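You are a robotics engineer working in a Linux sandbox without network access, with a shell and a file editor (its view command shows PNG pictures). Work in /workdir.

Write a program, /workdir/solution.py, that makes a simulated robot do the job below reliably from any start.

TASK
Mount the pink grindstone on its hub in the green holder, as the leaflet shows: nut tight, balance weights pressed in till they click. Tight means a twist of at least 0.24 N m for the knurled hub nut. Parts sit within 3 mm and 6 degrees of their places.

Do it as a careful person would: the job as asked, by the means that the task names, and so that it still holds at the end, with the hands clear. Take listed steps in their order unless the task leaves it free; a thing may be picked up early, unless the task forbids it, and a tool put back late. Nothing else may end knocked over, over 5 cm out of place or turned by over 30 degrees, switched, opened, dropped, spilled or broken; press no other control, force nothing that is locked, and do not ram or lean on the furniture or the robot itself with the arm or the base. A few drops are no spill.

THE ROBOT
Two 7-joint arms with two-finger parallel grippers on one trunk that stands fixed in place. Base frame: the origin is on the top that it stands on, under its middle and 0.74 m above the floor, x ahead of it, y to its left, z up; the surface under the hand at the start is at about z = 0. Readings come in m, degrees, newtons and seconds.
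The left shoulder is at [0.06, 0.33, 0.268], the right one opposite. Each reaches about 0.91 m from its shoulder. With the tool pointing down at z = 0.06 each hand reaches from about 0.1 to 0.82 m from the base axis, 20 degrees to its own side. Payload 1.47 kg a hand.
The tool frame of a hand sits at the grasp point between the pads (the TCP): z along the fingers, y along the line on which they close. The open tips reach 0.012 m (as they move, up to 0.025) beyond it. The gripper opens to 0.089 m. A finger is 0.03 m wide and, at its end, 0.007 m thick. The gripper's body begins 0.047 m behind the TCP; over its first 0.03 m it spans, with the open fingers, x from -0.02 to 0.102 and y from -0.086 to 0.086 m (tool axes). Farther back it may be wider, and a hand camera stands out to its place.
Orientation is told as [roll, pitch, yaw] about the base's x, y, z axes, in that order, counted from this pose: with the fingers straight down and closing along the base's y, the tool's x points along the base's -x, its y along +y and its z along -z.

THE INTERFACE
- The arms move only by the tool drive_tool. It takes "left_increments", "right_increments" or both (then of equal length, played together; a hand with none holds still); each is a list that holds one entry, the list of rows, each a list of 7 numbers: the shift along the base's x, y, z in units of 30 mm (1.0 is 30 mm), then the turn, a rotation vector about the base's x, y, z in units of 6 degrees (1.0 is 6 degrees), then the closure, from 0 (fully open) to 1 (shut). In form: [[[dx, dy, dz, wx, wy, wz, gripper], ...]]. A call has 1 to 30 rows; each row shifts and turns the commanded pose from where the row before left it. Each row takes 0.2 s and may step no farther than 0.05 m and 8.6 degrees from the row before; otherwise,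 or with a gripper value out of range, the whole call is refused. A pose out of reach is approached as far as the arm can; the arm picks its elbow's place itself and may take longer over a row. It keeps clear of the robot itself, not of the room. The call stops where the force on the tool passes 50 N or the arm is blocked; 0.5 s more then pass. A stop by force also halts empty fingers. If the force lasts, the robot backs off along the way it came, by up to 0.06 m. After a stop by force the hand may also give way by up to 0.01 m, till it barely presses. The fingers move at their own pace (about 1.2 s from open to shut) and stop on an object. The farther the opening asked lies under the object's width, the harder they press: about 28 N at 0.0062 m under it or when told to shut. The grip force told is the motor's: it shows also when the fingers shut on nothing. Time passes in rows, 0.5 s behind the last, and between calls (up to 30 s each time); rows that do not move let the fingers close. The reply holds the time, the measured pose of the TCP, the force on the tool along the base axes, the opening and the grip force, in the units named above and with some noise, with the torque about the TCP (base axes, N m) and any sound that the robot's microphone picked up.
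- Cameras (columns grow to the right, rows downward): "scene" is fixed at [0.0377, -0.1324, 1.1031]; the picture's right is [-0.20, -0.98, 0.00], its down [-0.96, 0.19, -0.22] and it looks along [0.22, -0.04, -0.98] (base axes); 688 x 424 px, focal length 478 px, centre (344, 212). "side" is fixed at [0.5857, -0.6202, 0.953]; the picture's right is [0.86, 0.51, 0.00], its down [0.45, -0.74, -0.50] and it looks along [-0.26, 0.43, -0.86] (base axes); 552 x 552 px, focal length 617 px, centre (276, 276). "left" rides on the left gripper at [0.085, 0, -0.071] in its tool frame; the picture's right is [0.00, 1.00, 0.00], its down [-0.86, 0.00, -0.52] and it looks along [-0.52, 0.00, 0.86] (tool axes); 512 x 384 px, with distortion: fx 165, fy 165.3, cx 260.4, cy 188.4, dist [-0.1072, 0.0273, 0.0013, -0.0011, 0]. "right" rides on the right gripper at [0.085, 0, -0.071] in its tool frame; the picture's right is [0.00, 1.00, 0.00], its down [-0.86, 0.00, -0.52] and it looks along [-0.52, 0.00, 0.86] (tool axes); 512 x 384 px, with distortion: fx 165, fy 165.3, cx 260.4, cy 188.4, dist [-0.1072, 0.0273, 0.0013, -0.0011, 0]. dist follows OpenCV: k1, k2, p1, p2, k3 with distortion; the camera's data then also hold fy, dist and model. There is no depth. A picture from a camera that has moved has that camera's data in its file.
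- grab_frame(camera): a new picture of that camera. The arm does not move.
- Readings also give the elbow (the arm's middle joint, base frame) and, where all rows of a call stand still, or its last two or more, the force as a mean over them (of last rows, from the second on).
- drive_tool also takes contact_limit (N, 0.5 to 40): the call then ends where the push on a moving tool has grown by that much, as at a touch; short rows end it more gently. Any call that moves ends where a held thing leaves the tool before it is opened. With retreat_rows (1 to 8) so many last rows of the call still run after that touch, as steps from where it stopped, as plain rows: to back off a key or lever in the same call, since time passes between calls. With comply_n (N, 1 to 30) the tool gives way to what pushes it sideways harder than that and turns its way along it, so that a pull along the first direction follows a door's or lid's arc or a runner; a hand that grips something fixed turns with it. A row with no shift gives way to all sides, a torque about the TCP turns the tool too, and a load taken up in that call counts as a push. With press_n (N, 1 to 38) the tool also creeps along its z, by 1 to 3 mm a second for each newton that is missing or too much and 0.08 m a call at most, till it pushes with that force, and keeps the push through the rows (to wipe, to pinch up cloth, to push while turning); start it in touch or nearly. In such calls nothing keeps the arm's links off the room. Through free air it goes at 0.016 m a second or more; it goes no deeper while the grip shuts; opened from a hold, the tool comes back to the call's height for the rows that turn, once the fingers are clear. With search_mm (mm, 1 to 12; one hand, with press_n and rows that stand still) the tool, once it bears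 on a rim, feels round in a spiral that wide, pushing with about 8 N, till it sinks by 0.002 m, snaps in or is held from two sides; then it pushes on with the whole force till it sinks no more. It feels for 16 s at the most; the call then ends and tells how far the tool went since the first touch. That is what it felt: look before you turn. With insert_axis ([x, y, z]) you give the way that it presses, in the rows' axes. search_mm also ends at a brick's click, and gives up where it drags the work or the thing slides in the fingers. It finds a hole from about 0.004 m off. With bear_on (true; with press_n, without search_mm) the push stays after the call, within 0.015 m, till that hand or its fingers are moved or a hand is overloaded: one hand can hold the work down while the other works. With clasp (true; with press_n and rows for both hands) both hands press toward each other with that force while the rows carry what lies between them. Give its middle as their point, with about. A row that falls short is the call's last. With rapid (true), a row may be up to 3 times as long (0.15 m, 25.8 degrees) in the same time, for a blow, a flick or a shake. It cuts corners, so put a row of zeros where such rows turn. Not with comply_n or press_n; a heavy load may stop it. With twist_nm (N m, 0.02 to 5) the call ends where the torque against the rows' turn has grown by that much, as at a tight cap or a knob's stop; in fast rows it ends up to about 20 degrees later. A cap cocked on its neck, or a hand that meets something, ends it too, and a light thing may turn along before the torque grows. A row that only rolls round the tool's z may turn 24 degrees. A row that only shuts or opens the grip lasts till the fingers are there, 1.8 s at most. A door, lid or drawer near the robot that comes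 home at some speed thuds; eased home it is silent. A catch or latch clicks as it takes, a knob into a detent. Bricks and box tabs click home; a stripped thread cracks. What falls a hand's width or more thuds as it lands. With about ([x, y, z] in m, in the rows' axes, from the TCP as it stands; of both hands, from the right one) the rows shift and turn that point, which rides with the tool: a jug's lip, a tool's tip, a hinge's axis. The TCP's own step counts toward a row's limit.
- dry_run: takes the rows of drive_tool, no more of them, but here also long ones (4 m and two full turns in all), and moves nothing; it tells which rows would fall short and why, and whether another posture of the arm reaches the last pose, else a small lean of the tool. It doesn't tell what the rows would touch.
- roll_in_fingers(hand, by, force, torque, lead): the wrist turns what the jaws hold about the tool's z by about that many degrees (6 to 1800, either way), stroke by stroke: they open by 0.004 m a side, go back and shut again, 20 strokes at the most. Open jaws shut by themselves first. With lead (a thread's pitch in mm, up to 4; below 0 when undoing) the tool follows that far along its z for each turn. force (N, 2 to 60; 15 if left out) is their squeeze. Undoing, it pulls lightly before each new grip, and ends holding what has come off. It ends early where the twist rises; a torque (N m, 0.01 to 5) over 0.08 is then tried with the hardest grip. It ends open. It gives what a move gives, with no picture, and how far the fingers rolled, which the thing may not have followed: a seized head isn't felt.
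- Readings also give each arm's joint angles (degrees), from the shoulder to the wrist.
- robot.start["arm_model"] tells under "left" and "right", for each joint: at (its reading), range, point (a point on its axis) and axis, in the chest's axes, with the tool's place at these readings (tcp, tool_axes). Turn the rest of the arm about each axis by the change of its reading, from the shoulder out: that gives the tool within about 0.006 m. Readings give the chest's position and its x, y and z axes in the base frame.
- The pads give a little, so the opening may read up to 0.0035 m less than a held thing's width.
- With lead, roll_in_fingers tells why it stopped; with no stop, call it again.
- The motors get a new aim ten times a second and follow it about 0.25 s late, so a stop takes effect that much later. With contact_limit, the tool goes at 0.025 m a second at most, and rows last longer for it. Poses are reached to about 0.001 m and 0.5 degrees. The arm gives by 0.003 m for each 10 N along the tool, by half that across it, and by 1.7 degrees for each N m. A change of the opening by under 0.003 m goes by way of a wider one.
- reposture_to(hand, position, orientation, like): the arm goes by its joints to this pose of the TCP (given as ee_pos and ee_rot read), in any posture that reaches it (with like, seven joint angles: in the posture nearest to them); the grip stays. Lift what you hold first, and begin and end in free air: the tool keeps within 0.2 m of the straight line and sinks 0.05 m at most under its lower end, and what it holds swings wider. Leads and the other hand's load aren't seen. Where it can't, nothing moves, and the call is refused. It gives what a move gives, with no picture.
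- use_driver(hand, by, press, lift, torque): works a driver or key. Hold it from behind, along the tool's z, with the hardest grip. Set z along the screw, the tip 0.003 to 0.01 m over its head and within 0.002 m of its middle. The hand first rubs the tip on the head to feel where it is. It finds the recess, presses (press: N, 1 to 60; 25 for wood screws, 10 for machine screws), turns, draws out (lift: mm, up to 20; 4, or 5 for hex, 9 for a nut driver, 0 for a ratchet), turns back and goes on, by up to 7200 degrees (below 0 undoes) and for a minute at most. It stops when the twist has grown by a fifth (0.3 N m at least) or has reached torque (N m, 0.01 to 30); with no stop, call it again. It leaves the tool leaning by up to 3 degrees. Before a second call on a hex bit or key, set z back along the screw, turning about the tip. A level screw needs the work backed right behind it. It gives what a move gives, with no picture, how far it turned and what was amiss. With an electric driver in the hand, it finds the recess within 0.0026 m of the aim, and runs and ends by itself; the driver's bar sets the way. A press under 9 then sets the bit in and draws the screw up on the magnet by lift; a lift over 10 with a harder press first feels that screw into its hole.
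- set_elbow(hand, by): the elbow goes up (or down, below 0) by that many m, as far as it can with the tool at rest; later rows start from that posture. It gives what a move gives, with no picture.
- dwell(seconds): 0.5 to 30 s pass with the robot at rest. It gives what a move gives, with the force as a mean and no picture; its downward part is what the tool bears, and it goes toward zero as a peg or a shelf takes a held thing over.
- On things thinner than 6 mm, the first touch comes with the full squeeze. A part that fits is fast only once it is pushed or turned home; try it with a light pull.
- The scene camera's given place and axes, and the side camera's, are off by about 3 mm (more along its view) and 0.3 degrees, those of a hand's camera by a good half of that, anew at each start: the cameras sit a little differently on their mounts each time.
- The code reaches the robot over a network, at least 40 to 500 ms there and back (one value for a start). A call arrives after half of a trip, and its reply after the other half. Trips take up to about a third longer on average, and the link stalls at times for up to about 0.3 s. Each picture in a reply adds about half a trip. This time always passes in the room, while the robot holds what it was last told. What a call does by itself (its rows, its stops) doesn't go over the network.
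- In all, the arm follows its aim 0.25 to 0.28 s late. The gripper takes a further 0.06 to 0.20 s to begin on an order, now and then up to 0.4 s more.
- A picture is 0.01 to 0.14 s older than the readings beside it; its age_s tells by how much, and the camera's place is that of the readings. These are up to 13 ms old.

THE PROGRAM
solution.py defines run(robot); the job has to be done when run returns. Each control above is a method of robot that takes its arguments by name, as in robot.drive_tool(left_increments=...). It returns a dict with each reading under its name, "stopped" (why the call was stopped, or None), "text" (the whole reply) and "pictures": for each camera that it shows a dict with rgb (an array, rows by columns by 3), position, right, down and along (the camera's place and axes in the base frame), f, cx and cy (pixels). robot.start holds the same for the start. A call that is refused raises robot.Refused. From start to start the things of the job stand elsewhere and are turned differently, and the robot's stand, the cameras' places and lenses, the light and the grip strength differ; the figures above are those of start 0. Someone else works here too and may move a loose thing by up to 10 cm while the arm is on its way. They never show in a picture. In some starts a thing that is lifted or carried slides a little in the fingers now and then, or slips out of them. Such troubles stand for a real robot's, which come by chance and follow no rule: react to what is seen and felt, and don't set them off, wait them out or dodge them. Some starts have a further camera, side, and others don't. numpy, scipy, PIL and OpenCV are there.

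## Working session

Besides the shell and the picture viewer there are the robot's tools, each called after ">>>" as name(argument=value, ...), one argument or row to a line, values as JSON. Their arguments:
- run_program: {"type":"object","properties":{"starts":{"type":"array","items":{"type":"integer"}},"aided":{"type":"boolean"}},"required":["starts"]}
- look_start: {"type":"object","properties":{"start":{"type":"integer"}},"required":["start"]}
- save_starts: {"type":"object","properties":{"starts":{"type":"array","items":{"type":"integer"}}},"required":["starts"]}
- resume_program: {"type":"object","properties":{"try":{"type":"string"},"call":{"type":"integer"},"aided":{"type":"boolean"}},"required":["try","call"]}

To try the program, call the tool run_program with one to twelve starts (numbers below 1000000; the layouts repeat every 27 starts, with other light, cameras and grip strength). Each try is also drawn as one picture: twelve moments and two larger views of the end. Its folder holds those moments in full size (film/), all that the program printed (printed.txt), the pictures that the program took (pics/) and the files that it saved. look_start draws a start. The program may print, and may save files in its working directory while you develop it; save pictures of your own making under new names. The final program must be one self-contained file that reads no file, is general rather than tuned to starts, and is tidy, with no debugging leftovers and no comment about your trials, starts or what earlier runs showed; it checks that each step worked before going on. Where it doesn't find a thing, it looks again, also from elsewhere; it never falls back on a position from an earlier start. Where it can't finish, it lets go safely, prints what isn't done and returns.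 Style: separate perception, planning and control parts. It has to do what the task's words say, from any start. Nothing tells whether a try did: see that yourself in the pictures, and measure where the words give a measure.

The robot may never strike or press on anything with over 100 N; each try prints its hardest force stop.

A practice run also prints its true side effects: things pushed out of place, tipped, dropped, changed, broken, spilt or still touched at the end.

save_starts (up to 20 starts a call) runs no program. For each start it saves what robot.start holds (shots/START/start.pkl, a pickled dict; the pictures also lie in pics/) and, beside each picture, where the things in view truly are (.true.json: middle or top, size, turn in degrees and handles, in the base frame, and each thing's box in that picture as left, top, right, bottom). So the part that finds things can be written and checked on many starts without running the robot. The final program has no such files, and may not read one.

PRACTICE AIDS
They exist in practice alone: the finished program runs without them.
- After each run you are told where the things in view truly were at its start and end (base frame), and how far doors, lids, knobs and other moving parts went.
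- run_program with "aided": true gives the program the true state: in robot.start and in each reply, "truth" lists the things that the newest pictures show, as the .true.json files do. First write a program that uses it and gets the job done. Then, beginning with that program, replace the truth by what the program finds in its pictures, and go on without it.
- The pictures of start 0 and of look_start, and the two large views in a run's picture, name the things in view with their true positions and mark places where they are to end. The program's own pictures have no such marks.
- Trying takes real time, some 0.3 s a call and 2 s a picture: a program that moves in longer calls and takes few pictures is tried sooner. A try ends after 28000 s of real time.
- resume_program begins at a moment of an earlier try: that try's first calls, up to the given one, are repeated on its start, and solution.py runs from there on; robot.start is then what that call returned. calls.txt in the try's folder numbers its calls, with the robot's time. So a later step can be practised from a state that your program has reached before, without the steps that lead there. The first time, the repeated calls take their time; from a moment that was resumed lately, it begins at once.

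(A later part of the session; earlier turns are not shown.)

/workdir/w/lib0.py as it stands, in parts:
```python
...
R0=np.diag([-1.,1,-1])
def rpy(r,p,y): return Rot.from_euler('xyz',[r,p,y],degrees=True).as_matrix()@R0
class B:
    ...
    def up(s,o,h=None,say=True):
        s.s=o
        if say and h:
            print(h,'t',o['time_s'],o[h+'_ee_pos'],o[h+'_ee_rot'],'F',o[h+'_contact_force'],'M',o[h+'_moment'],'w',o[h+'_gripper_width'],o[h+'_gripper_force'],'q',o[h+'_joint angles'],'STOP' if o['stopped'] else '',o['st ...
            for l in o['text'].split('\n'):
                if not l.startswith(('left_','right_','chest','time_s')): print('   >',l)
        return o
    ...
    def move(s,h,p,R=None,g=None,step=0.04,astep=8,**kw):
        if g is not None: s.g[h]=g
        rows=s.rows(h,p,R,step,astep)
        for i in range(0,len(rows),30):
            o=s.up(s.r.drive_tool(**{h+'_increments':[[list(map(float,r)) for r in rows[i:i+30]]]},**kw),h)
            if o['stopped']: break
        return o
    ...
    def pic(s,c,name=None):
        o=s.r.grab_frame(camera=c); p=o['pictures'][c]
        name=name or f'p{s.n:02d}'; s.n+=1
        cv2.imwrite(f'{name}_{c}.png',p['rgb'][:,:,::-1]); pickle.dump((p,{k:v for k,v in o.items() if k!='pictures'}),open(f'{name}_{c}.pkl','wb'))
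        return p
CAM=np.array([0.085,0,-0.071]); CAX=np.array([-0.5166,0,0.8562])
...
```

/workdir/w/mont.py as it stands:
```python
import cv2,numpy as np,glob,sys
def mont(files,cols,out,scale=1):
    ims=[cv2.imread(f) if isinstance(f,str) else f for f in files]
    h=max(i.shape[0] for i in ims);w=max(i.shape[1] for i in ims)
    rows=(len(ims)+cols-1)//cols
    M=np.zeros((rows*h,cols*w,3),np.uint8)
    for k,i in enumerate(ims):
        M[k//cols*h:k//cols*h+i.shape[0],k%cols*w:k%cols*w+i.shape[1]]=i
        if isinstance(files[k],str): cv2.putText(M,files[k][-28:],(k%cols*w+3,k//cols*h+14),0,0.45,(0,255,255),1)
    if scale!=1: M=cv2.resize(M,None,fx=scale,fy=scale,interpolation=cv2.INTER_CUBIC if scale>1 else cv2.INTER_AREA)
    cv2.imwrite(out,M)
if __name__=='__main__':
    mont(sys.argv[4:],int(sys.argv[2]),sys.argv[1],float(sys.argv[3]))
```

View /workdir/w/a.png

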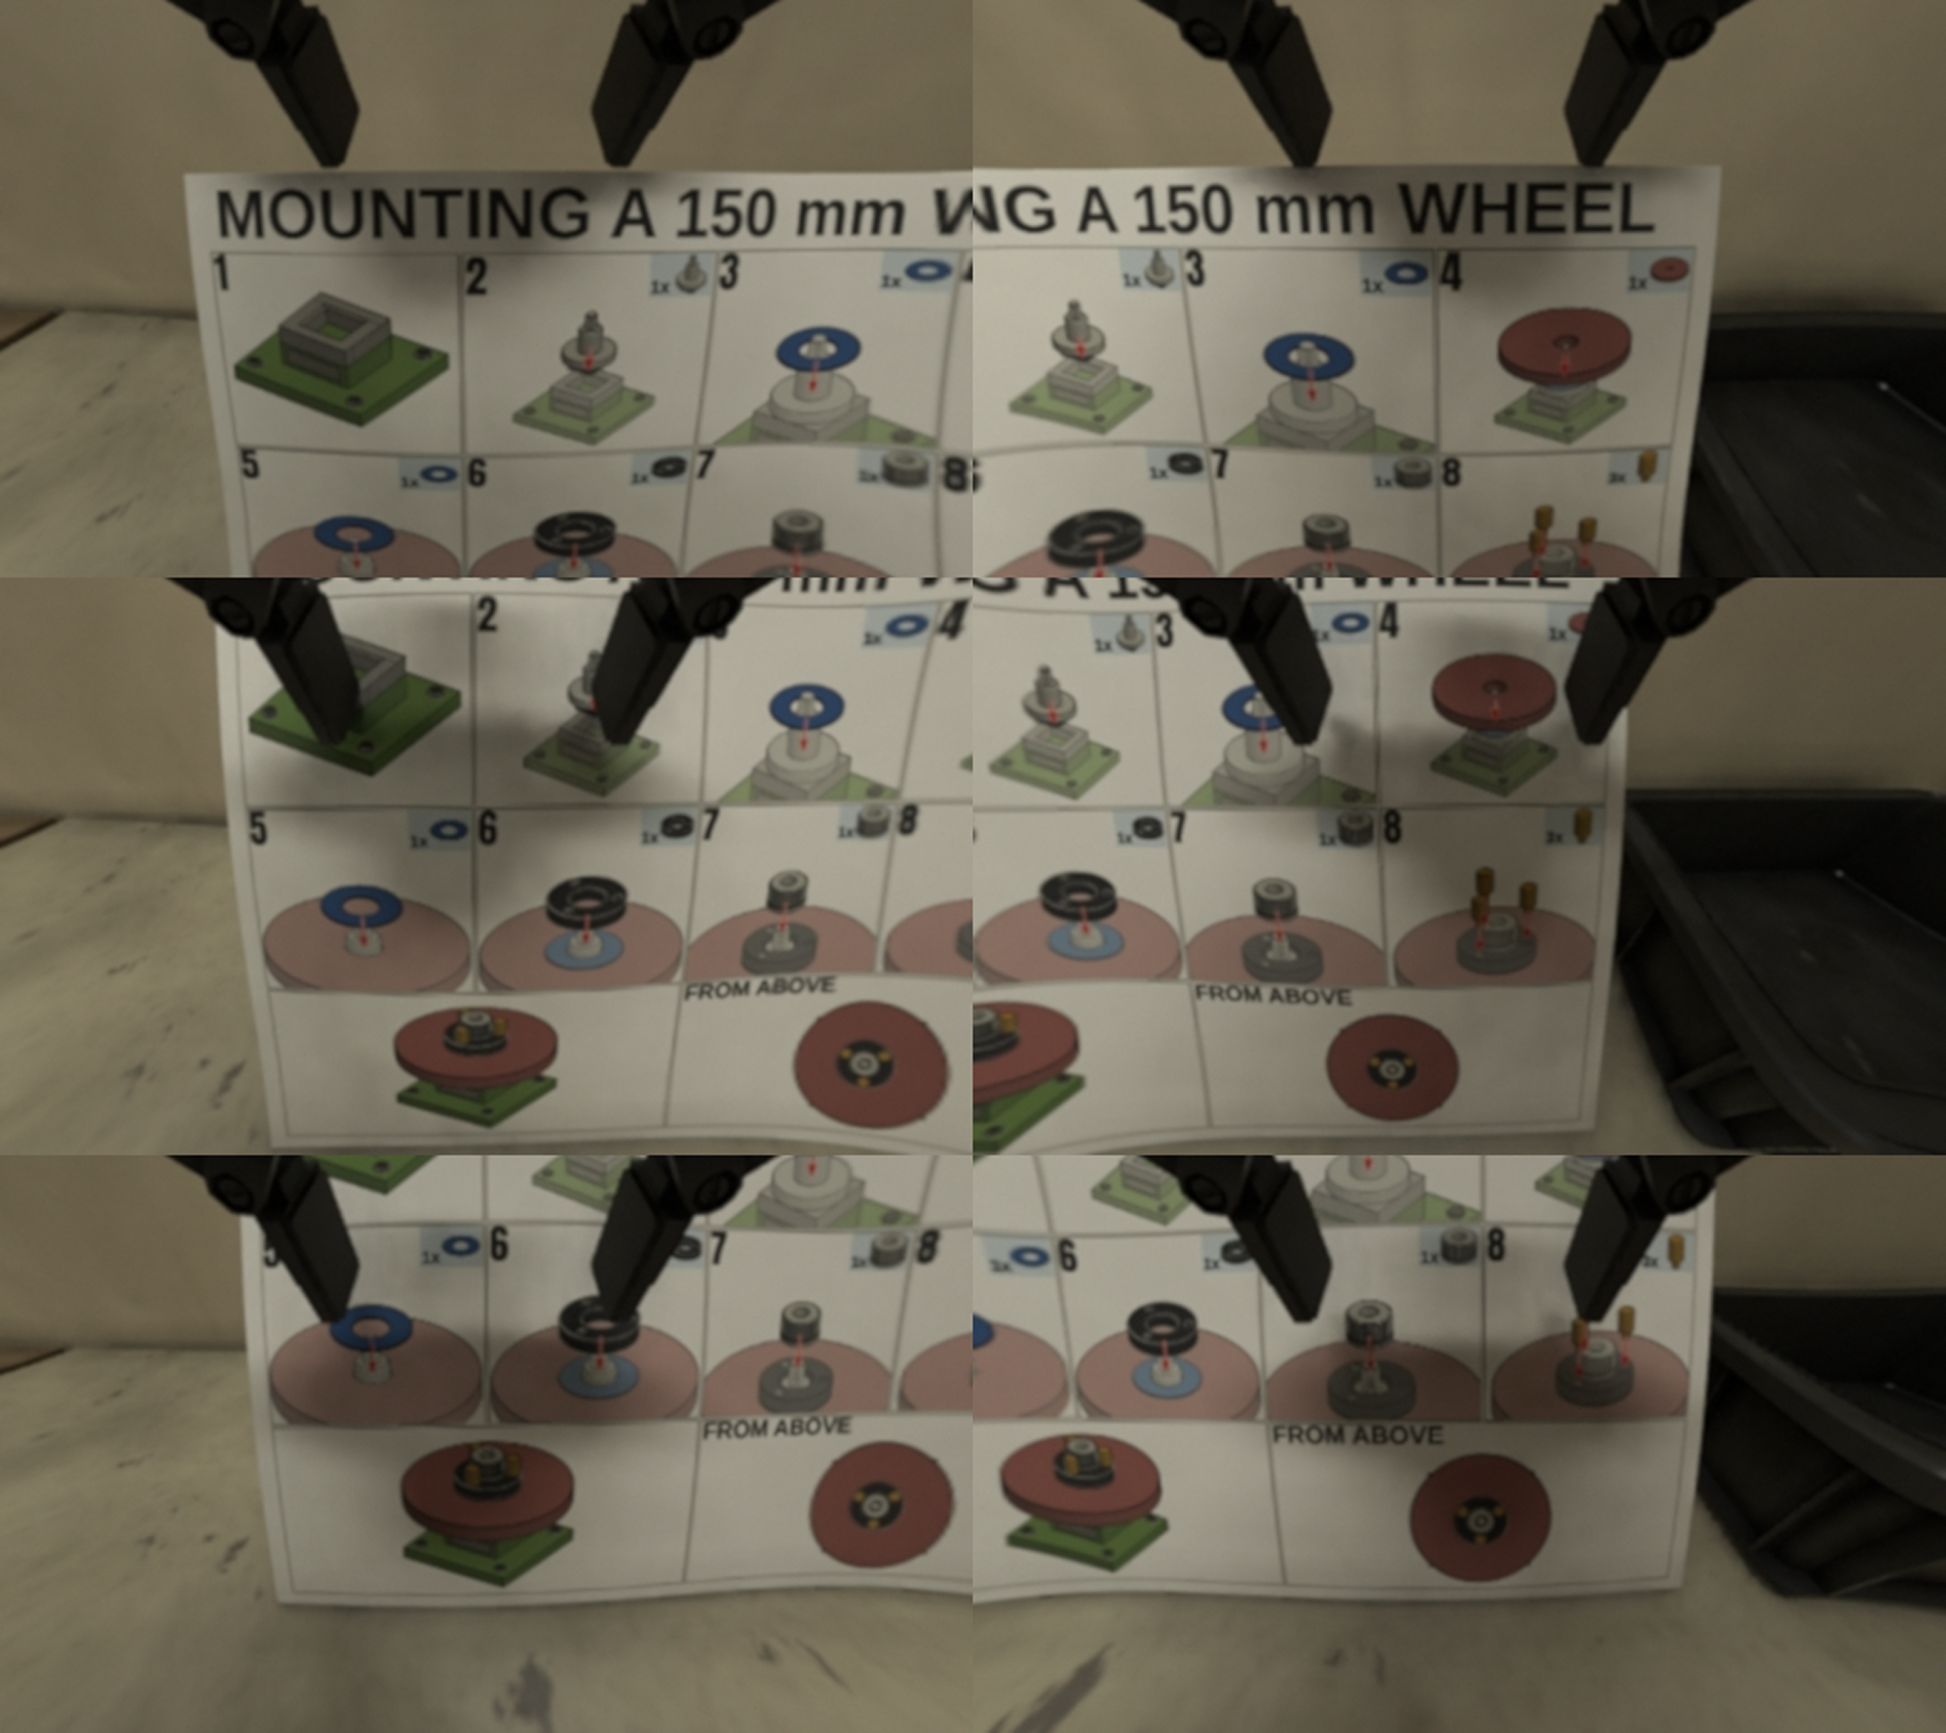

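```bash
cd /workdir; python3 w/mont.py w/a.png 4 1 shots/{1,2,3,4,5,6,7,8}/pics/000_{left,right}.png; python3 - <<'E'
import cv2,glob,numpy as np
for s in range(27):
    o=[]
    for c in ('left','right'):
        im=cv2.imread(f'shots/{s}/pics/000_{c}.png',0)
        if im is None: continue
        g=cv2.GaussianBlur(im.astype(np.float32),(0,0),0.7)
        l=np.abs(cv2.Laplacian(g,cv2.CV_32F))
        o.append((round(float(np.percentile(l,99.8)/im.mean()),2),round(float(np.median(l)),2),int(im.mean())))
    print(s,o)
E
```

```text
0 [(0.3, 0.74, 92), (0.27, 0.63, 82)]
1 [(0.65, 0.98, 113), (0.47, 0.72, 90)]
2 [(0.44, 0.79, 95), (0.45, 0.67, 84)]
3 [(0.44, 0.74, 75), (0.36, 0.87, 112)]
4 [(0.53, 1.01, 117), (0.3, 0.66, 110)]
5 [(0.35, 0.82, 118), (0.46, 0.71, 89)]
6 [(0.33, 0.87, 114), (0.43, 0.73, 98)]
7 [(0.36, 0.78, 96), (0.35, 0.74, 107)]
8 [(0.33, 0.89, 132), (0.22, 0.73, 122)]
9 [(0.59, 0.96, 116), (0.54, 0.72, 86)]
10 [(0.51, 0.95, 126), (0.55, 0.85, 117)]
11 [(0.39, 0.88, 122), (0.28, 0.7, 112)]
12 [(0.29, 0.86, 127), (0.27, 0.75, 106)]
13 [(0.57, 0.87, 104), (0.48, 0.82, 108)]
14 []
15 [(0.63, 0.82, 93), (0.55, 0.77, 94)]
16 [(0.41, 0.88, 98), (0.41, 0.77, 99)]
17 [(0.44, 0.8, 112), (0.35, 0.73, 111)]
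18 [(0.61, 0.82, 111), (0.27, 0.66, 99)]
19 [(0.3, 0.81, 129), (0.4, 0.74, 111)]
20 [(0.47, 0.84, 116), (0.3, 0.73, 113)]
21 [(0.39, 0.84, 115), (0.68, 0.92, 123)]
22 [(0.48, 0.93, 117), (0.39, 0.81, 114)]
23 [(0.46, 0.81, 102), (0.34, 0.67, 91)]
24 [(0.41, 0.79, 101), (0.41, 0.77, 103)]
25 []
26 [(0.31, 0.78, 95), (0.38, 0.78, 99)][ WARN:0@0.274] global loadsave.cpp:275 findDecoder imread_('shots/14/pics/000_left.png'): can't open/read file: check file path/integrity
[ WARN:0@0.274] global loadsave.cpp:275 findDecoder imread_('shots/14/pics/000_right.png'): can't open/read file: check file path/integrity
[ WARN:0@0.462] global loadsave.cpp:275 findDecoder imread_('shots/25/pics/000_left.png'): can't open/read file: check file path/integrity
[ WARN:0@0.462] global loadsave.cpp:275 findDecoder imread_('shots/25/pics/000_right.png'): can't open/read file: check file path/integrity
```

View /workdir/w/a.png

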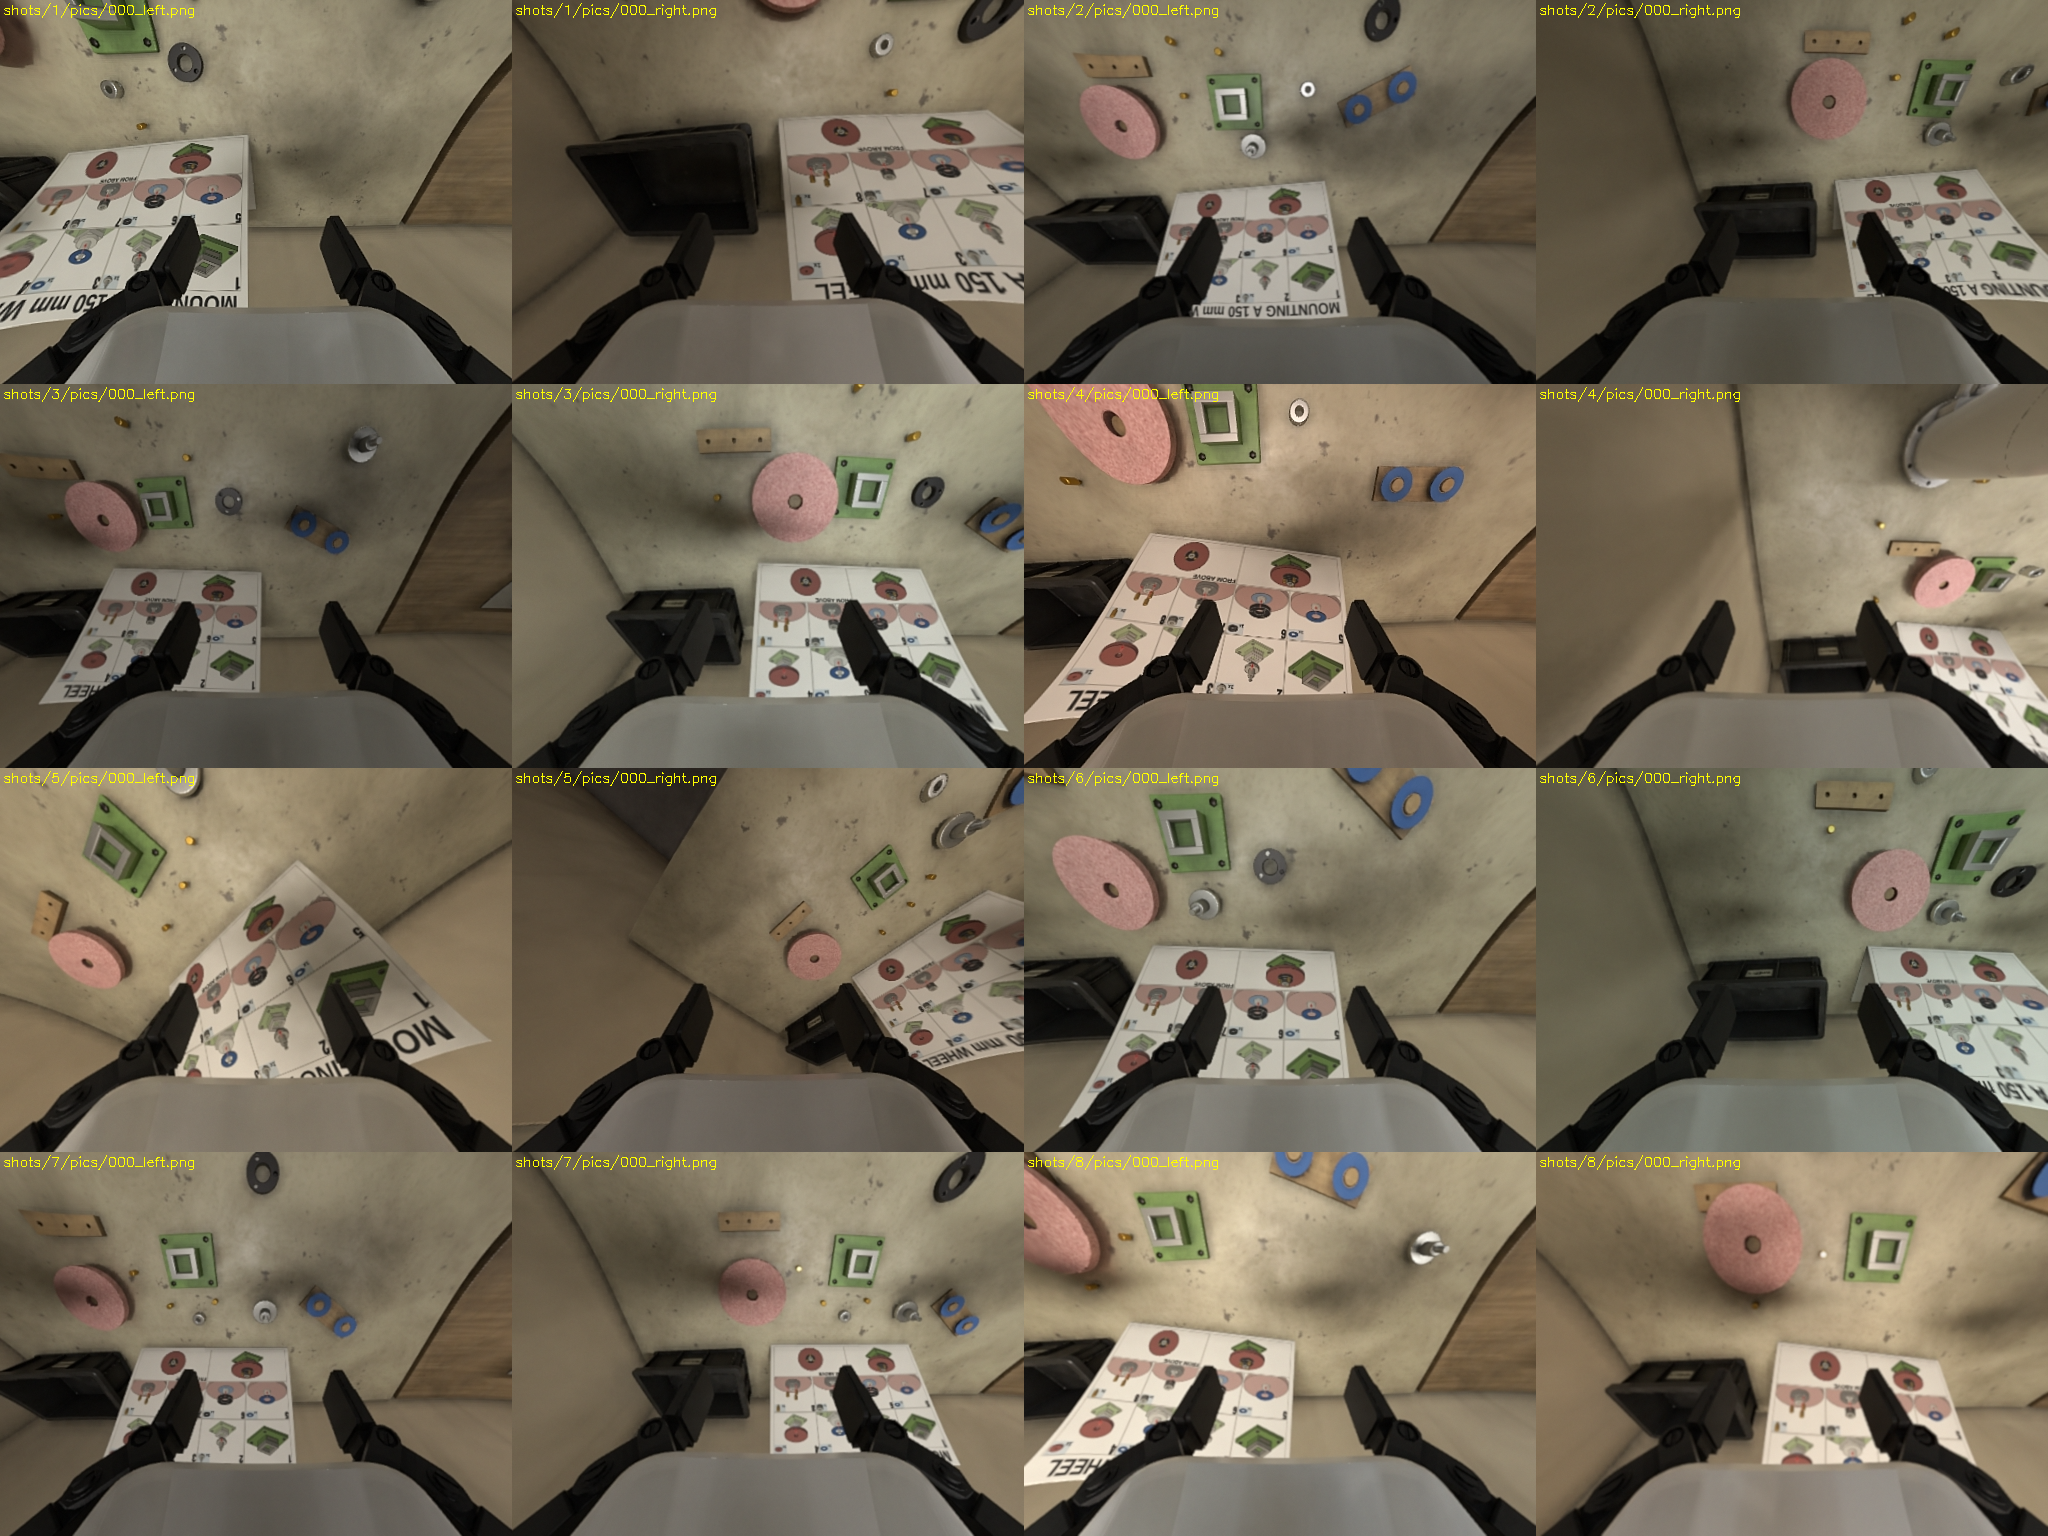

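```bash
cd /workdir; cat >> w/lib0.py <<'E'
class Cam:
    def __init__(s,p):
        s.p=p; s.o=np.array(p['position'],float); A=np.array([p['right'],p['down'],p['along']],float)
        u,_,vt=np.linalg.svd(A); s.A=u@vt
        s.K=np.array([[p['f'],0,p['cx']],[0,p.get('fy',p['f']),p['cy']],[0,0,1.]]); s.d=np.array(p.get('dist',np.zeros(5)),float)
    def proj(s,P):
        P=np.asarray(P,float); q=(P.reshape(-1,3)-s.o)@s.A.T
        return cv2.projectPoints(q,np.zeros(3),np.zeros(3),s.K,s.d)[0].reshape(P.shape[:-1]+(2,))
    def ray(s,uv):
        n=cv2.undistortPointsIter(np.array(uv,float).reshape(-1,1,2),s.K,s.d,None,None,(3,50,1e-9)).reshape(-1,2)
        return np.c_[n,np.ones(len(n))]@s.A
    def onz(s,uv,z):
        r=s.ray(uv); return s.o+r*((z-s.o[2])/r[:,2])[:,None]
    def plane(s,c,ex,ey,half,res):
        t=np.arange(-half,half+1e-9,res); P=np.array(c)+t[None,:,None]*np.array(ex)+t[:,None,None]*np.array(ey)
        uv=s.proj(P).astype(np.float32)
        return cv2.remap(s.p['rgb'],uv[...,0],uv[...,1],cv2.INTER_CUBIC)
class Kin:
    def __init__(s,start,h):
        m=start['arm_model'][h]; C=np.array(start['chest axes']).T; c=np.array(start['chest position'])
        s.q0=np.array(m['at']); s.lim=np.array(m['range']); s.pt=np.array(m['point'])@C.T+c
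        s.ax=np.array(m['axis'])@C.T; s.ax/=np.linalg.norm(s.ax,axis=1)[:,None]
        s.tcp=C@np.array(m['tcp'])+c; s.T=C@np.array(m['tool_axes']).T; s.h=h
    def fk(s,q):
        R=np.eye(3);t=np.zeros(3);P=[];A=[]
        Rs=Rot.from_rotvec(s.ax*np.radians(np.array(q)-s.q0)[:,None]).as_matrix()
        for i in range(7):
            P.append(R@s.pt[i]+t);A.append(R@s.ax[i])
            t=t+R@(s.pt[i]-Rs[i]@s.pt[i]);R=R@Rs[i]
        return R@s.tcp+t,R@s.T,np.array(P),np.array(A)
    def ik(s,p,R,q,w=None):
        q=np.array(q,float); w=np.ones(7) if w is None else np.array(w)
        for i in range(100):
            x,X,P,A=s.fk(q)
            e=np.r_[np.array(p)-x,0.3*Rot.from_matrix(R@X.T).as_rotvec()]
            if np.linalg.norm(e)<1e-4: return q,0
            J=np.r_[np.cross(A,x-P).T,0.3*A.T]*w
            dq=w*(J.T@np.linalg.solve(J@J.T+1e-4*np.eye(6),e)); dq*=min(1,0.3/np.abs(dq).max())
            q=np.clip(q+np.degrees(dq),s.lim[:,0],s.lim[:,1])
        return q,np.linalg.norm(e)
E
cat > w/t.py <<'E'
from lib0 import *
d=pickle.load(open('../shots/10/start.pkl','rb'))
c=Cam(d['pictures']['scene']); print(c.onz([[1068-688,168]],0.035))
np.set_printoptions(precision=4,suppress=True)
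for h in ('left','right'):
    k=Kin(d,h)
    print(h);x,X,P,A=k.fk(np.zeros(7));print(x,X,P,A,sep='\n')
for s in range(27):
    try:d=pickle.load(open(f'../shots/{s}/start.pkl','rb'))
    except: continue
    print(s,d['left_joint angles'],d['right_joint angles'],d['left_ee_rot'],d['right_ee_rot'])
import json
for t in json.load(open('../shots/10/pics/000_scene.true.json'))['things']: print(t)
E
cd w; python3 t.py
```

```text
[[ 0.33032149 -0.06826652  0.035     ]]
left
[-0.0408  0.3298  1.1503]
[[-1.      0.0002  0.0001]
 [-0.0002 -1.     -0.0001]
 [ 0.0001 -0.0001  1.    ]]
[[ 0.0601  0.3298  0.2679]
 [ 0.0601  0.3298  0.2679]
 [ 0.0601  0.3298  0.5609]
 [ 0.1126  0.3298  0.561 ]
 [ 0.0351  0.3298  0.9035]
 [ 0.0351  0.3298  0.9035]
 [-0.0408  0.3298  1.0005]]
[[ 0.      0.     -1.    ]
 [-0.      1.      0.    ]
 [-0.0001 -0.     -1.    ]
 [-0.0001  1.     -0.    ]
 [-0.0001 -0.0001 -1.    ]
 [-0.0002  1.     -0.    ]
 [-0.0001  0.0001 -1.    ]]
right
[-0.0408 -0.3301  1.1502]
[[-1.      0.0001  0.0003]
 [-0.0001 -1.      0.0001]
 [ 0.0003  0.0001  1.    ]]
[[ 0.0601 -0.3302  0.2679]
 [ 0.0601 -0.3302  0.2679]
 [ 0.0602 -0.3302  0.5609]
 [ 0.1127 -0.3302  0.5609]
 [ 0.0352 -0.3302  0.9034]
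 [ 0.0352 -0.3302  0.9034]
 [-0.0408 -0.3302  1.0004]]
[[ 0.      0.      1.    ]
 [ 0.      1.      0.    ]
 [ 0.0001  0.      1.    ]
 [-0.0001  1.     -0.    ]
 [ 0.0002  0.      1.    ]
 [-0.      1.     -0.    ]
 [ 0.0003  0.0001  1.    ]]
0 [27.7, 9.4, 13.2, 99.1, -2.3, 71.7, -138.6] [-60.3, -32.9, 30.6, 123.6, 16.1, 85.6, 144.8] [0.0, 0.0, 0.0] [0.0, 0.0, 0.0]
1 [39.8, -11.8, -13.3, 121.9, -2.9, 69.6, -152.3] [77.3, -20.5, -65.5, 118.1, -19.6, 71.8, -160.4] [0.0, 0.0, 0.0] [0.0, 0.0, 0.0]
2 [-34.6, 54.3, 114.3, 104.1, -48.8, 100.4, -98.6] [-60.8, -29.2, 40.3, 120.2, 18.5, 83.3, 153.5] [-0.1, 0.0, 0.1] [0.0, 0.0, 0.0]
3 [61.3, -25.1, -23.5, 124.7, -9.9, 78.7, -138.2] [74.8, -41.0, -45.7, 131.4, -28.4, 81.0, -138.1] [0.0, 0.0, 0.0] [0.0, 0.0, 0.0]
4 [16.3, 11.2, 21.5, 97.8, -4.3, 71.8, -141.2] [-87.5, -39.4, 19.2, 139.8, 12.3, 78.3, 105.1] [0.0, 0.0, 0.0] [0.0, 0.0, 0.0]
5 [24.6, 0.5, 9.0, 111.5, -0.1, 68.0, -146.4] [-56.3, -25.9, 29.6, 116.7, 12.4, 86.3, 150.0] [0.0, 0.0, 0.0] [0.0, 0.0, 0.0]
6 [28.5, -1.0, 3.9, 113.1, 0.1, 67.9, -147.6] [-61.5, -25.8, 42.1, 125.3, 17.6, 75.1, 153.0] [0.0, 0.0, 0.0] [0.0, 0.0, 0.0]
7 [39.7, -13.7, -1.8, 117.2, -0.4, 76.5, -141.9] [73.5, -44.3, -41.2, 125.5, -27.4, 90.7, -139.0] [0.0, 0.0, 0.0] [0.0, 0.0, 0.0]
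8 [52.4, -9.2, -23.0, 116.3, -3.8, 72.2, -149.1] [77.5, -34.8, -49.2, 132.1, -26.7, 74.1, -138.2] [0.0, 0.0, 0.0] [0.0, 0.0, 0.0]
9 [42.0, 20.0, 6.2, 79.6, -2.2, 80.5, -131.9] [-54.3, -39.0, 30.1, 127.0, 18.4, 88.2, 149.3] [0.0, 0.0, 0.0] [0.0, 0.0, 0.0]
10 [27.9, 7.9, 12.1, 95.5, -1.7, 76.8, -139.8] [73.2, -53.0, -38.2, 125.1, -30.1, 99.6, -137.7] [0.0, 0.0, 0.0] [0.0, 0.0, 0.0]
11 [22.2, 16.4, 18.7, 89.6, -5.4, 74.9, -138.4] [-62.7, -26.8, 31.3, 133.0, 14.3, 71.0, 141.0] [0.0, 0.0, 0.0] [0.0, 0.0, 0.0]
12 [46.3, 5.8, 4.0, 95.6, -0.4, 78.7, -129.7] [104.8, -40.4, -87.9, 110.9, -42.0, 75.5, -149.6] [0.0, 0.0, 0.0] [0.0, -0.1, -0.1]
13 [61.4, -26.1, -23.1, 120.1, -10.0, 84.2, -138.5] [60.8, -25.4, -22.8, 121.9, -9.7, 81.9, -138.6] [0.0, 0.0, 0.0] [0.0, 0.0, 0.0]
15 [26.1, 11.1, 16.6, 84.2, -3.2, 85.2, -137.3] [-54.0, -29.1, 32.2, 120.9, 15.1, 84.4, 153.4] [0.0, 0.0, 0.0] [0.0, 0.0, 0.0]
16 [20.7, 5.1, 16.5, 107.0, -1.5, 68.1, -142.3] [-67.6, -22.0, 38.0, 126.2, 14.1, 72.0, 143.9] [0.0, 0.0, 0.0] [0.0, 0.0, 0.0]
17 [41.6, 2.7, 6.6, 101.0, -0.3, 76.4, -131.7] [-54.1, -44.8, 19.8, 145.1, 14.1, 78.3, 137.3] [0.0, 0.0, 0.0] [0.0, 0.0, 0.0]
18 [41.9, 2.2, 5.8, 96.6, -0.2, 81.2, -132.2] [-61.8, -24.1, 25.9, 124.8, 10.5, 77.4, 139.7] [0.0, 0.0, 0.0] [0.0, 0.0, 0.0]
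19 [33.1, 16.3, 7.4, 80.0, -2.1, 83.8, -139.5] [-60.1, -19.1, 33.2, 116.5, 10.5, 79.8, 149.8] [0.0, 0.0, 0.0] [0.0, 0.1, 0.0]
20 [34.5, 10.9, 7.3, 94.1, -1.4, 75.1, -137.9] [75.3, -45.0, -55.3, 125.1, -35.7, 85.6, -147.2] [0.0, 0.0, 0.0] [0.0, 0.0, 0.0]
21 [48.1, -15.1, -9.9, 120.8, -2.7, 74.1, -140.7] [58.7, -29.1, -21.9, 123.5, -10.5, 83.8, -139.5] [0.0, 0.0, 0.0] [0.0, 0.0, 0.0]
22 [32.5, -10.5, 6.5, 117.6, 1.2, 72.9, -141.4] [-66.3, -24.0, 47.2, 127.8, 18.5, 70.0, 151.8] [0.0, 0.0, 0.0] [0.0, 0.0, 0.0]
23 [22.7, 16.2, 17.8, 84.0, -5.0, 80.5, -139.4] [-59.6, -24.3, 22.1, 122.0, 9.0, 80.8, 139.3] [0.0, 0.0, 0.0] [0.0, 0.0, 0.0]
24 [30.5, 10.5, 11.4, 93.6, -2.1, 76.1, -137.8] [-67.7, -21.6, 38.8, 128.1, 14.3, 69.7, 144.0] [0.0, 0.0, 0.0] [0.0, 0.0, 0.0]
26 [20.2, 19.6, 21.1, 81.8, -7.0, 79.9, -138.7] [81.5, -51.0, -56.0, 122.8, -40.1, 91.4, -142.6] [0.0, 0.0, 0.0] [0.0, 0.0, 0.0]
{'name': 'wheel hub', 'centre': [0.203, 0.226, 0.035], 'size': [0.058, 0.058, 0.069], 'yaw': -147.0, 'tilt': 0, 'foot_top_z': [0.0, 0.069], 'box': [216, 186, 244, 213]}
{'name': 'blue card blotter', 'centre': [0.433, 0.235, 0.021], 'size': [0.058, 0.058, 0.002], 'yaw': -104.0, 'tilt': 0, 'foot_top_z': [0.02, 0.022], 'box': [237, 85, 263, 110]}
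{'name': 'pink grindstone', 'centre': [0.369, -0.309, 0.038], 'size': [0.15, 0.15, 0.016], 'yaw': -99.0, 'tilt': 0, 'foot_top_z': [0.03, 0.046], 'box': [457, 136, 530, 207]}
{'name': 'blue card blotter', 'centre': [0.41, 0.142, 0.021], 'size': [0.058, 0.058, 0.002], 'yaw': -104.0, 'tilt': 0, 'foot_top_z': [0.02, 0.022], 'box': [276, 103, 302, 128]}
{'name': 'outer flange', 'centre': [0.279, 0.067, 0.006], 'size': [0.058, 0.058, 0.012], 'yaw': -123.0, 'tilt': 0, 'foot_top_z': [0.0, 0.012], 'box': [297, 167, 324, 194]}
{'name': 'knurled hub nut', 'centre': [0.13, -0.104, 0.01], 'size': [0.03, 0.03, 0.019], 'yaw': -11.0, 'tilt': 0, 'foot_top_z': [0.0, 0.019], 'box': [368, 257, 383, 271]}
{'name': 'brass balance weight', 'centre': [0.21, -0.262, 0.012], 'size': [0.012, 0.012, 0.023], 'yaw': 159.0, 'tilt': 0, 'foot_top_z': [0.0, 0.023], 'box': [453, 238, 460, 245]}
{'name': 'brass balance weight', 'centre': [0.32, -0.198, 0.012], 'size': [0.012, 0.012, 0.023], 'yaw': -134.0, 'tilt': 0, 'foot_top_z': [0.0, 0.023], 'box': [432, 182, 438, 189]}
{'name': 'brass balance weight', 'centre': [0.179, -0.137, 0.012], 'size': [0.012, 0.012, 0.023], 'yaw': -69.0, 'tilt': 0, 'foot_top_z': [0.0, 0.023], 'box': [392, 241, 399, 247]}
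{'name': 'leaflet', 'centre': [0.634, -0.068, 0.133], 'size': [0.42, 0.193, 0.265], 'yaw': -94.0, 'tilt': 0, 'foot_top_z': [0.0, 0.265], 'box': [301, 0, 530, 105]}
{'name': 'wheel rest', 'centre': [0.369, -0.309, 0.019], 'size': [0.068, 0.068, 0.037], 'yaw': -99.0, 'tilt': 0, 'foot_top_z': [0.0, 0.037], 'box': [488, 166, 498, 176]}
{'name': 'blotter board', 'centre': [0.422, 0.189, 0.013], 'size': [0.16, 0.06, 0.025], 'yaw': -104.0, 'tilt': 0, 'foot_top_z': [0.0, 0.025], 'box': [232, 83, 309, 136]}
{'name': 'weight block', 'centre': [0.255, -0.31, 0.007], 'size': [0.125, 0.034, 0.014], 'yaw': -90.0, 'tilt': 0, 'foot_top_z': [0.0, 0.014], 'box': [450, 212, 512, 239]}
```

```bash
cd /workdir; cat >> w/lib0.py <<'E'
def seed(k,p,R):
    sg=-1 if k.h=='left' else 1
    w=np.array(p)-R[:,2]*0.247; sh=k.pt[0]
    phi=np.degrees(np.arctan2(w[1]-sh[1],w[0]-sh[0])); psi=np.degrees(np.arctan2(-R[0,1],R[1,1]))
    q7=(phi-psi)%360-180
    return np.array([sg*phi,0,0,110,0,70,np.clip(sg*q7,-170,170)])
def go(b,h,p,R):
    k=Kin(b.r.start,h) if 'arm_model' in b.r.start else KIN[h]
    best=None
    for f in (1,-1):
        s=seed(k,p,R); s[6]*=f
        q,e=k.ik(p,R,s,[1,1,0.4,1,1,1,1])
        if best is None or e<best[1]: best=(q,e)
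    q,e=best
    eul=Rot.from_matrix(R@R0.T).as_euler('xyz',degrees=True)
    print('go',h,np.round(p,3),q.round(0),round(e,4))
    return b.up(b.r.reposture_to(hand=h,position=[float(x) for x in p],orientation=eul.tolist(),like=q.tolist()),h)
E
cat > w/e2.py <<'E'
def run(robot):
    b=B(robot)
    def view(h,name,t,head,tilt,d,cz):
        R=rpy(0,-tilt,head); u=np.array([np.cos(np.radians(head)),np.sin(np.radians(head)),0])
        c=np.array([t[0],t[1],cz])-u*d; p=c-R@CAM
        try: go(b,h,p+[0,0,0.15],R)
        except robot.Refused as e: print('REF',e); return
        b.move(h,p+[0,0,0.03],R); b.move(h,p,R,contact_limit=4); b.pic(h,name); b.move(h,p+[0,0,0.15],R)
    b.move('right',[0.35,-0.45,0.3])
    view('left','hubtop',(0.203,0.226),130,0,0.03,0.14)
    view('left','flangetop',(0.279,0.067),130,0,0.0,0.095)
    view('left','blottop',(0.41,0.142),130,0,0.0,0.12)
    view('left','holdtop',(0.33,-0.068),110,0,0.0,0.11)
    view('left','holdside',(0.33,-0.068),-90,45,0.11,0.05)
    view('left','flangeside',(0.279,0.067),-110,40,0.07,0.035)
    view('left','blotside',(0.41,0.142),-10,50,0.09,0.03)
    go(b,'left',[0.3,0.55,0.3],rpy(0,0,180))
    view('right','nuttop',(0.13,-0.104),20,0,0.0,0.1)
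    view('right','wside',(0.179,-0.137),90,45,0.05,0.03)
    view('right','nutside',(0.13,-0.104),80,50,0.06,0.03)
    view('right','hubside',(0.203,0.226),90,55,0.10,0.028)
    view('right','wheeltop',(0.369,-0.309),180,0,0.0,0.15)
    view('right','wheelside',(0.369,-0.309),90,58,0.14,0.028)
E
cat w/lib0.py w/e2.py > solution.py
```

```text
(no output)
```

>>> run_program(
  starts=[10],
  aided=true,
)

```text
start 10: the program ran to its end; ended at 113 s after 67 calls; force stops 0; side effects: none; picture: runs/004_start10/film.png
truly, at the start (base frame, m): wheel hub middle [0.203, 0.226, 0.035], turned -147.0 degrees; blue card blotter middle [0.433, 0.235, 0.021], turned -104.0 degrees; pink grindstone middle [0.369, -0.309, 0.038], turned -99.0 degrees; blue card blotter middle [0.41, 0.142, 0.021], turned -104.0 degrees; outer flange middle [0.279, 0.067, 0.006], turned -123.0 degrees; knurled hub nut middle [0.13, -0.104, 0.01], turned -11.0 degrees; brass balance weight middle [0.21, -0.262, 0.012], turned 159.0 degrees; brass balance weight middle [0.32, -0.198, 0.012], turned -134.0 degrees; brass balance weight middle [0.179, -0.137, 0.012], turned -69.0 degrees; leaflet middle [0.634, -0.068, 0.133], turned -94.0 degrees; wheel rest middle [0.369, -0.309, 0.019], turned -99.0 degrees; blotter board middle [0.422, 0.189, 0.013], turned -104.0 degrees; weight block middle [0.255, -0.31, 0.007], turned -90.0 degrees
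truly, at the end (base frame, m): wheel hub middle [0.203, 0.226, 0.035], turned -147.0 degrees; blue card blotter middle [0.433, 0.235, 0.021], turned -104.0 degrees; pink grindstone middle [0.369, -0.309, 0.038], turned -99.0 degrees; blue card blotter middle [0.41, 0.142, 0.021], turned -104.0 degrees; outer flange middle [0.279, 0.067, 0.006], turned -123.0 degrees; knurled hub nut middle [0.13, -0.104, 0.01], turned -11.0 degrees; brass balance weight middle [0.21, -0.262, 0.012], turned 159.0 degrees; brass balance weight middle [0.32, -0.198, 0.012], turned -134.0 degrees; brass balance weight middle [0.179, -0.137, 0.012], turned -69.0 degrees; wheel rest middle [0.369, -0.309, 0.019], turned -99.0 degrees; weight block middle [0.255, -0.31, 0.007], turned -90.0 degrees; black crate middle [0.67, -0.485, 0.052], turned -87.0 degrees; leaflet middle [0.634, -0.068, 0.133], turned -94.0 degrees; dog block middle [0.37, 0.875, 0.014], turned -90.0 degrees; screw block middle [0.24, 0.88, 0.009], turned -90.0 degrees
5.1, 123.1, 147.5, 27.2, 22.1]  
   > right joints allow a turn about the tool's z of: [210.0, -230.0]
right t 95.6 [0.203, 0.2316, 0.2075] [-0.1, -54.8, 90.1] F [-0.3, 0.0, 0.0] M [0.03, 0.0, 0.01] w 0.0887 0.0 q [73.9, 6.5, 4.3, 124.5, 119.0, 10.6, 53.3]  
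   > right joints allow a turn about the tool's z of: [10.0, -110.0]
go right [ 0.284 -0.309  0.229] [  5. -53.  -0. 157.  -0.  76.   5.] 0
right t 99.0 [0.2837, -0.3098, 0.2289] [0.0, -0.1, 179.8] F [0.5, 0.1, -1.0] M [-0.02, 0.02, 0.02] w 0.0887 0.0 q [5.5, -52.9, -0.3, 157.4, -0.3, 75.5, 5.6]  
right t 100.5 [0.2836, -0.3086, 0.1088] [0.0, 0.0, -179.7] F [0.4, -0.7, 0.4] M [0.0, 0.01, 0.01] w 0.0887 0.0 q [5.6, -43.5, -0.2, 173.6, -0.1, 49.9, 5.3]  
   > right joints allow a turn about the tool's z of: [210.0, -230.0]
right t 102.5 [0.2844, -0.3089, 0.0789] [0.0, 0.0, 179.8] F [0.1, 0.5, -0.9] M [-0.02, -0.05, 0.03] w 0.0887 0.1 q [5.4, -36.7, -0.2, 175.9, -0.1, 40.8, 5.6]  
   > right joints allow a turn about the tool's z of: [190.0, -230.0]
right t 104.6 [0.2839, -0.3089, 0.2284] [-0.1, 0.3, 179.8] F [0.1, 0.4, 0.3] M [-0.01, 0.02, -0.01] w 0.0887 0.1 q [5.3, -53.2, 0.0, 157.7, 0.1, 75.3, 5.5]  
   > right joints allow a turn about the tool's z of: [210.0, -260.0]
go right [ 0.369 -0.344  0.212] [-36.  -7.  -0. 139.  43.  91.  37.] 0
right t 106.5 [0.3688, -0.3442, 0.213] [0.2, -58.1, 89.6] F [-0.3, -0.3, 0.5] M [0.01, 0.0, -0.02] w 0.0887 0.1 q [-33.5, -6.8, -2.5, 138.6, 43.2, 90.9, 37.5]  
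right t 108.0 [0.3686, -0.3435, 0.0915] [0.0, -57.9, 90.2] F [-0.5, -0.9, 0.5] M [0.04, 0.02, 0.02] w 0.0887 0.1 q [-31.9, 10.4, -1.9, 141.4, 46.7, 76.1, 23.7]  
   > right joints allow a turn about the tool's z of: [150.0, -200.0]
right t 110.3 [0.3692, -0.344, 0.0651] [-0.1, -57.7, 90.2] F [0.3, 0.5, 1.1] M [-0.02, 0.0, 0.0] w 0.0887 0.2 q [-31.6, 15.0, -1.6, 140.8, 48.0, 73.0, 20.7] STOP stopped in row 1 (right hand): the force on the tool changed by as much as was asked; the commanded pose now lies on the row's line, as far along as the tool got
   > right joints allow a turn about the tool's z of: [150.0, -200.0]
   > stopped in row 1 (right hand): the force on the tool changed by as much as was asked; the commanded pose now lies on the row's line, as far along as the tool got
right t 112.4 [0.3683, -0.3433, 0.2119] [-0.1, -58.0, 90.1] F [0.5, 0.6, -0.5] M [0.01, 0.0, 0.03] w 0.0887 0.0 q [-32.2, -6.8, -3.7, 138.7, 43.1, 90.7, 37.3]  
   > right joints allow a turn about the tool's z of: [140.0, -210.0]
```

```bash
cd /workdir; grep -E "STOP|REF" runs/004_start10/printed.txt | cut -c1-200; python3 - <<'E'
import cv2,sys,glob
sys.path.insert(0,'w')
from mont import mont
fs=sorted(glob.glob('runs/004_start10/*side_*.png'));print(fs)
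mont([cv2.rotate(cv2.imread(f),cv2.ROTATE_180)[100:300,100:400] for f in fs],2,'w/a.png',2.6)
fs=sorted(glob.glob('runs/004_start10/*top_*.png'));print(fs)
mont([cv2.rotate(cv2.imread(f),cv2.ROTATE_180)[150:384,100:400] for f in fs],3,'w/b.png',2.2)
E
```

```text
right t 110.3 [0.3692, -0.344, 0.0651] [-0.1, -57.7, 90.2] F [0.3, 0.5, 1.1] M [-0.02, 0.0, 0.0] w 0.0887 0.2 q [-31.6, 15.0, -1.6, 140.8, 48.0, 73.0, 20.7] STOP stopped in row 1 (right hand): the for
['runs/004_start10/blotside_left.png', 'runs/004_start10/flangeside_left.png', 'runs/004_start10/holdside_left.png', 'runs/004_start10/hubside_right.png', 'runs/004_start10/nutside_right.png', 'runs/004_start10/wheelside_right.png', 'runs/004_start10/wside_right.png']
['runs/004_start10/blottop_left.png', 'runs/004_start10/flangetop_left.png', 'runs/004_start10/holdtop_left.png', 'runs/004_start10/hubtop_left.png', 'runs/004_start10/nuttop_right.png', 'runs/004_start10/wheeltop_right.png']
```

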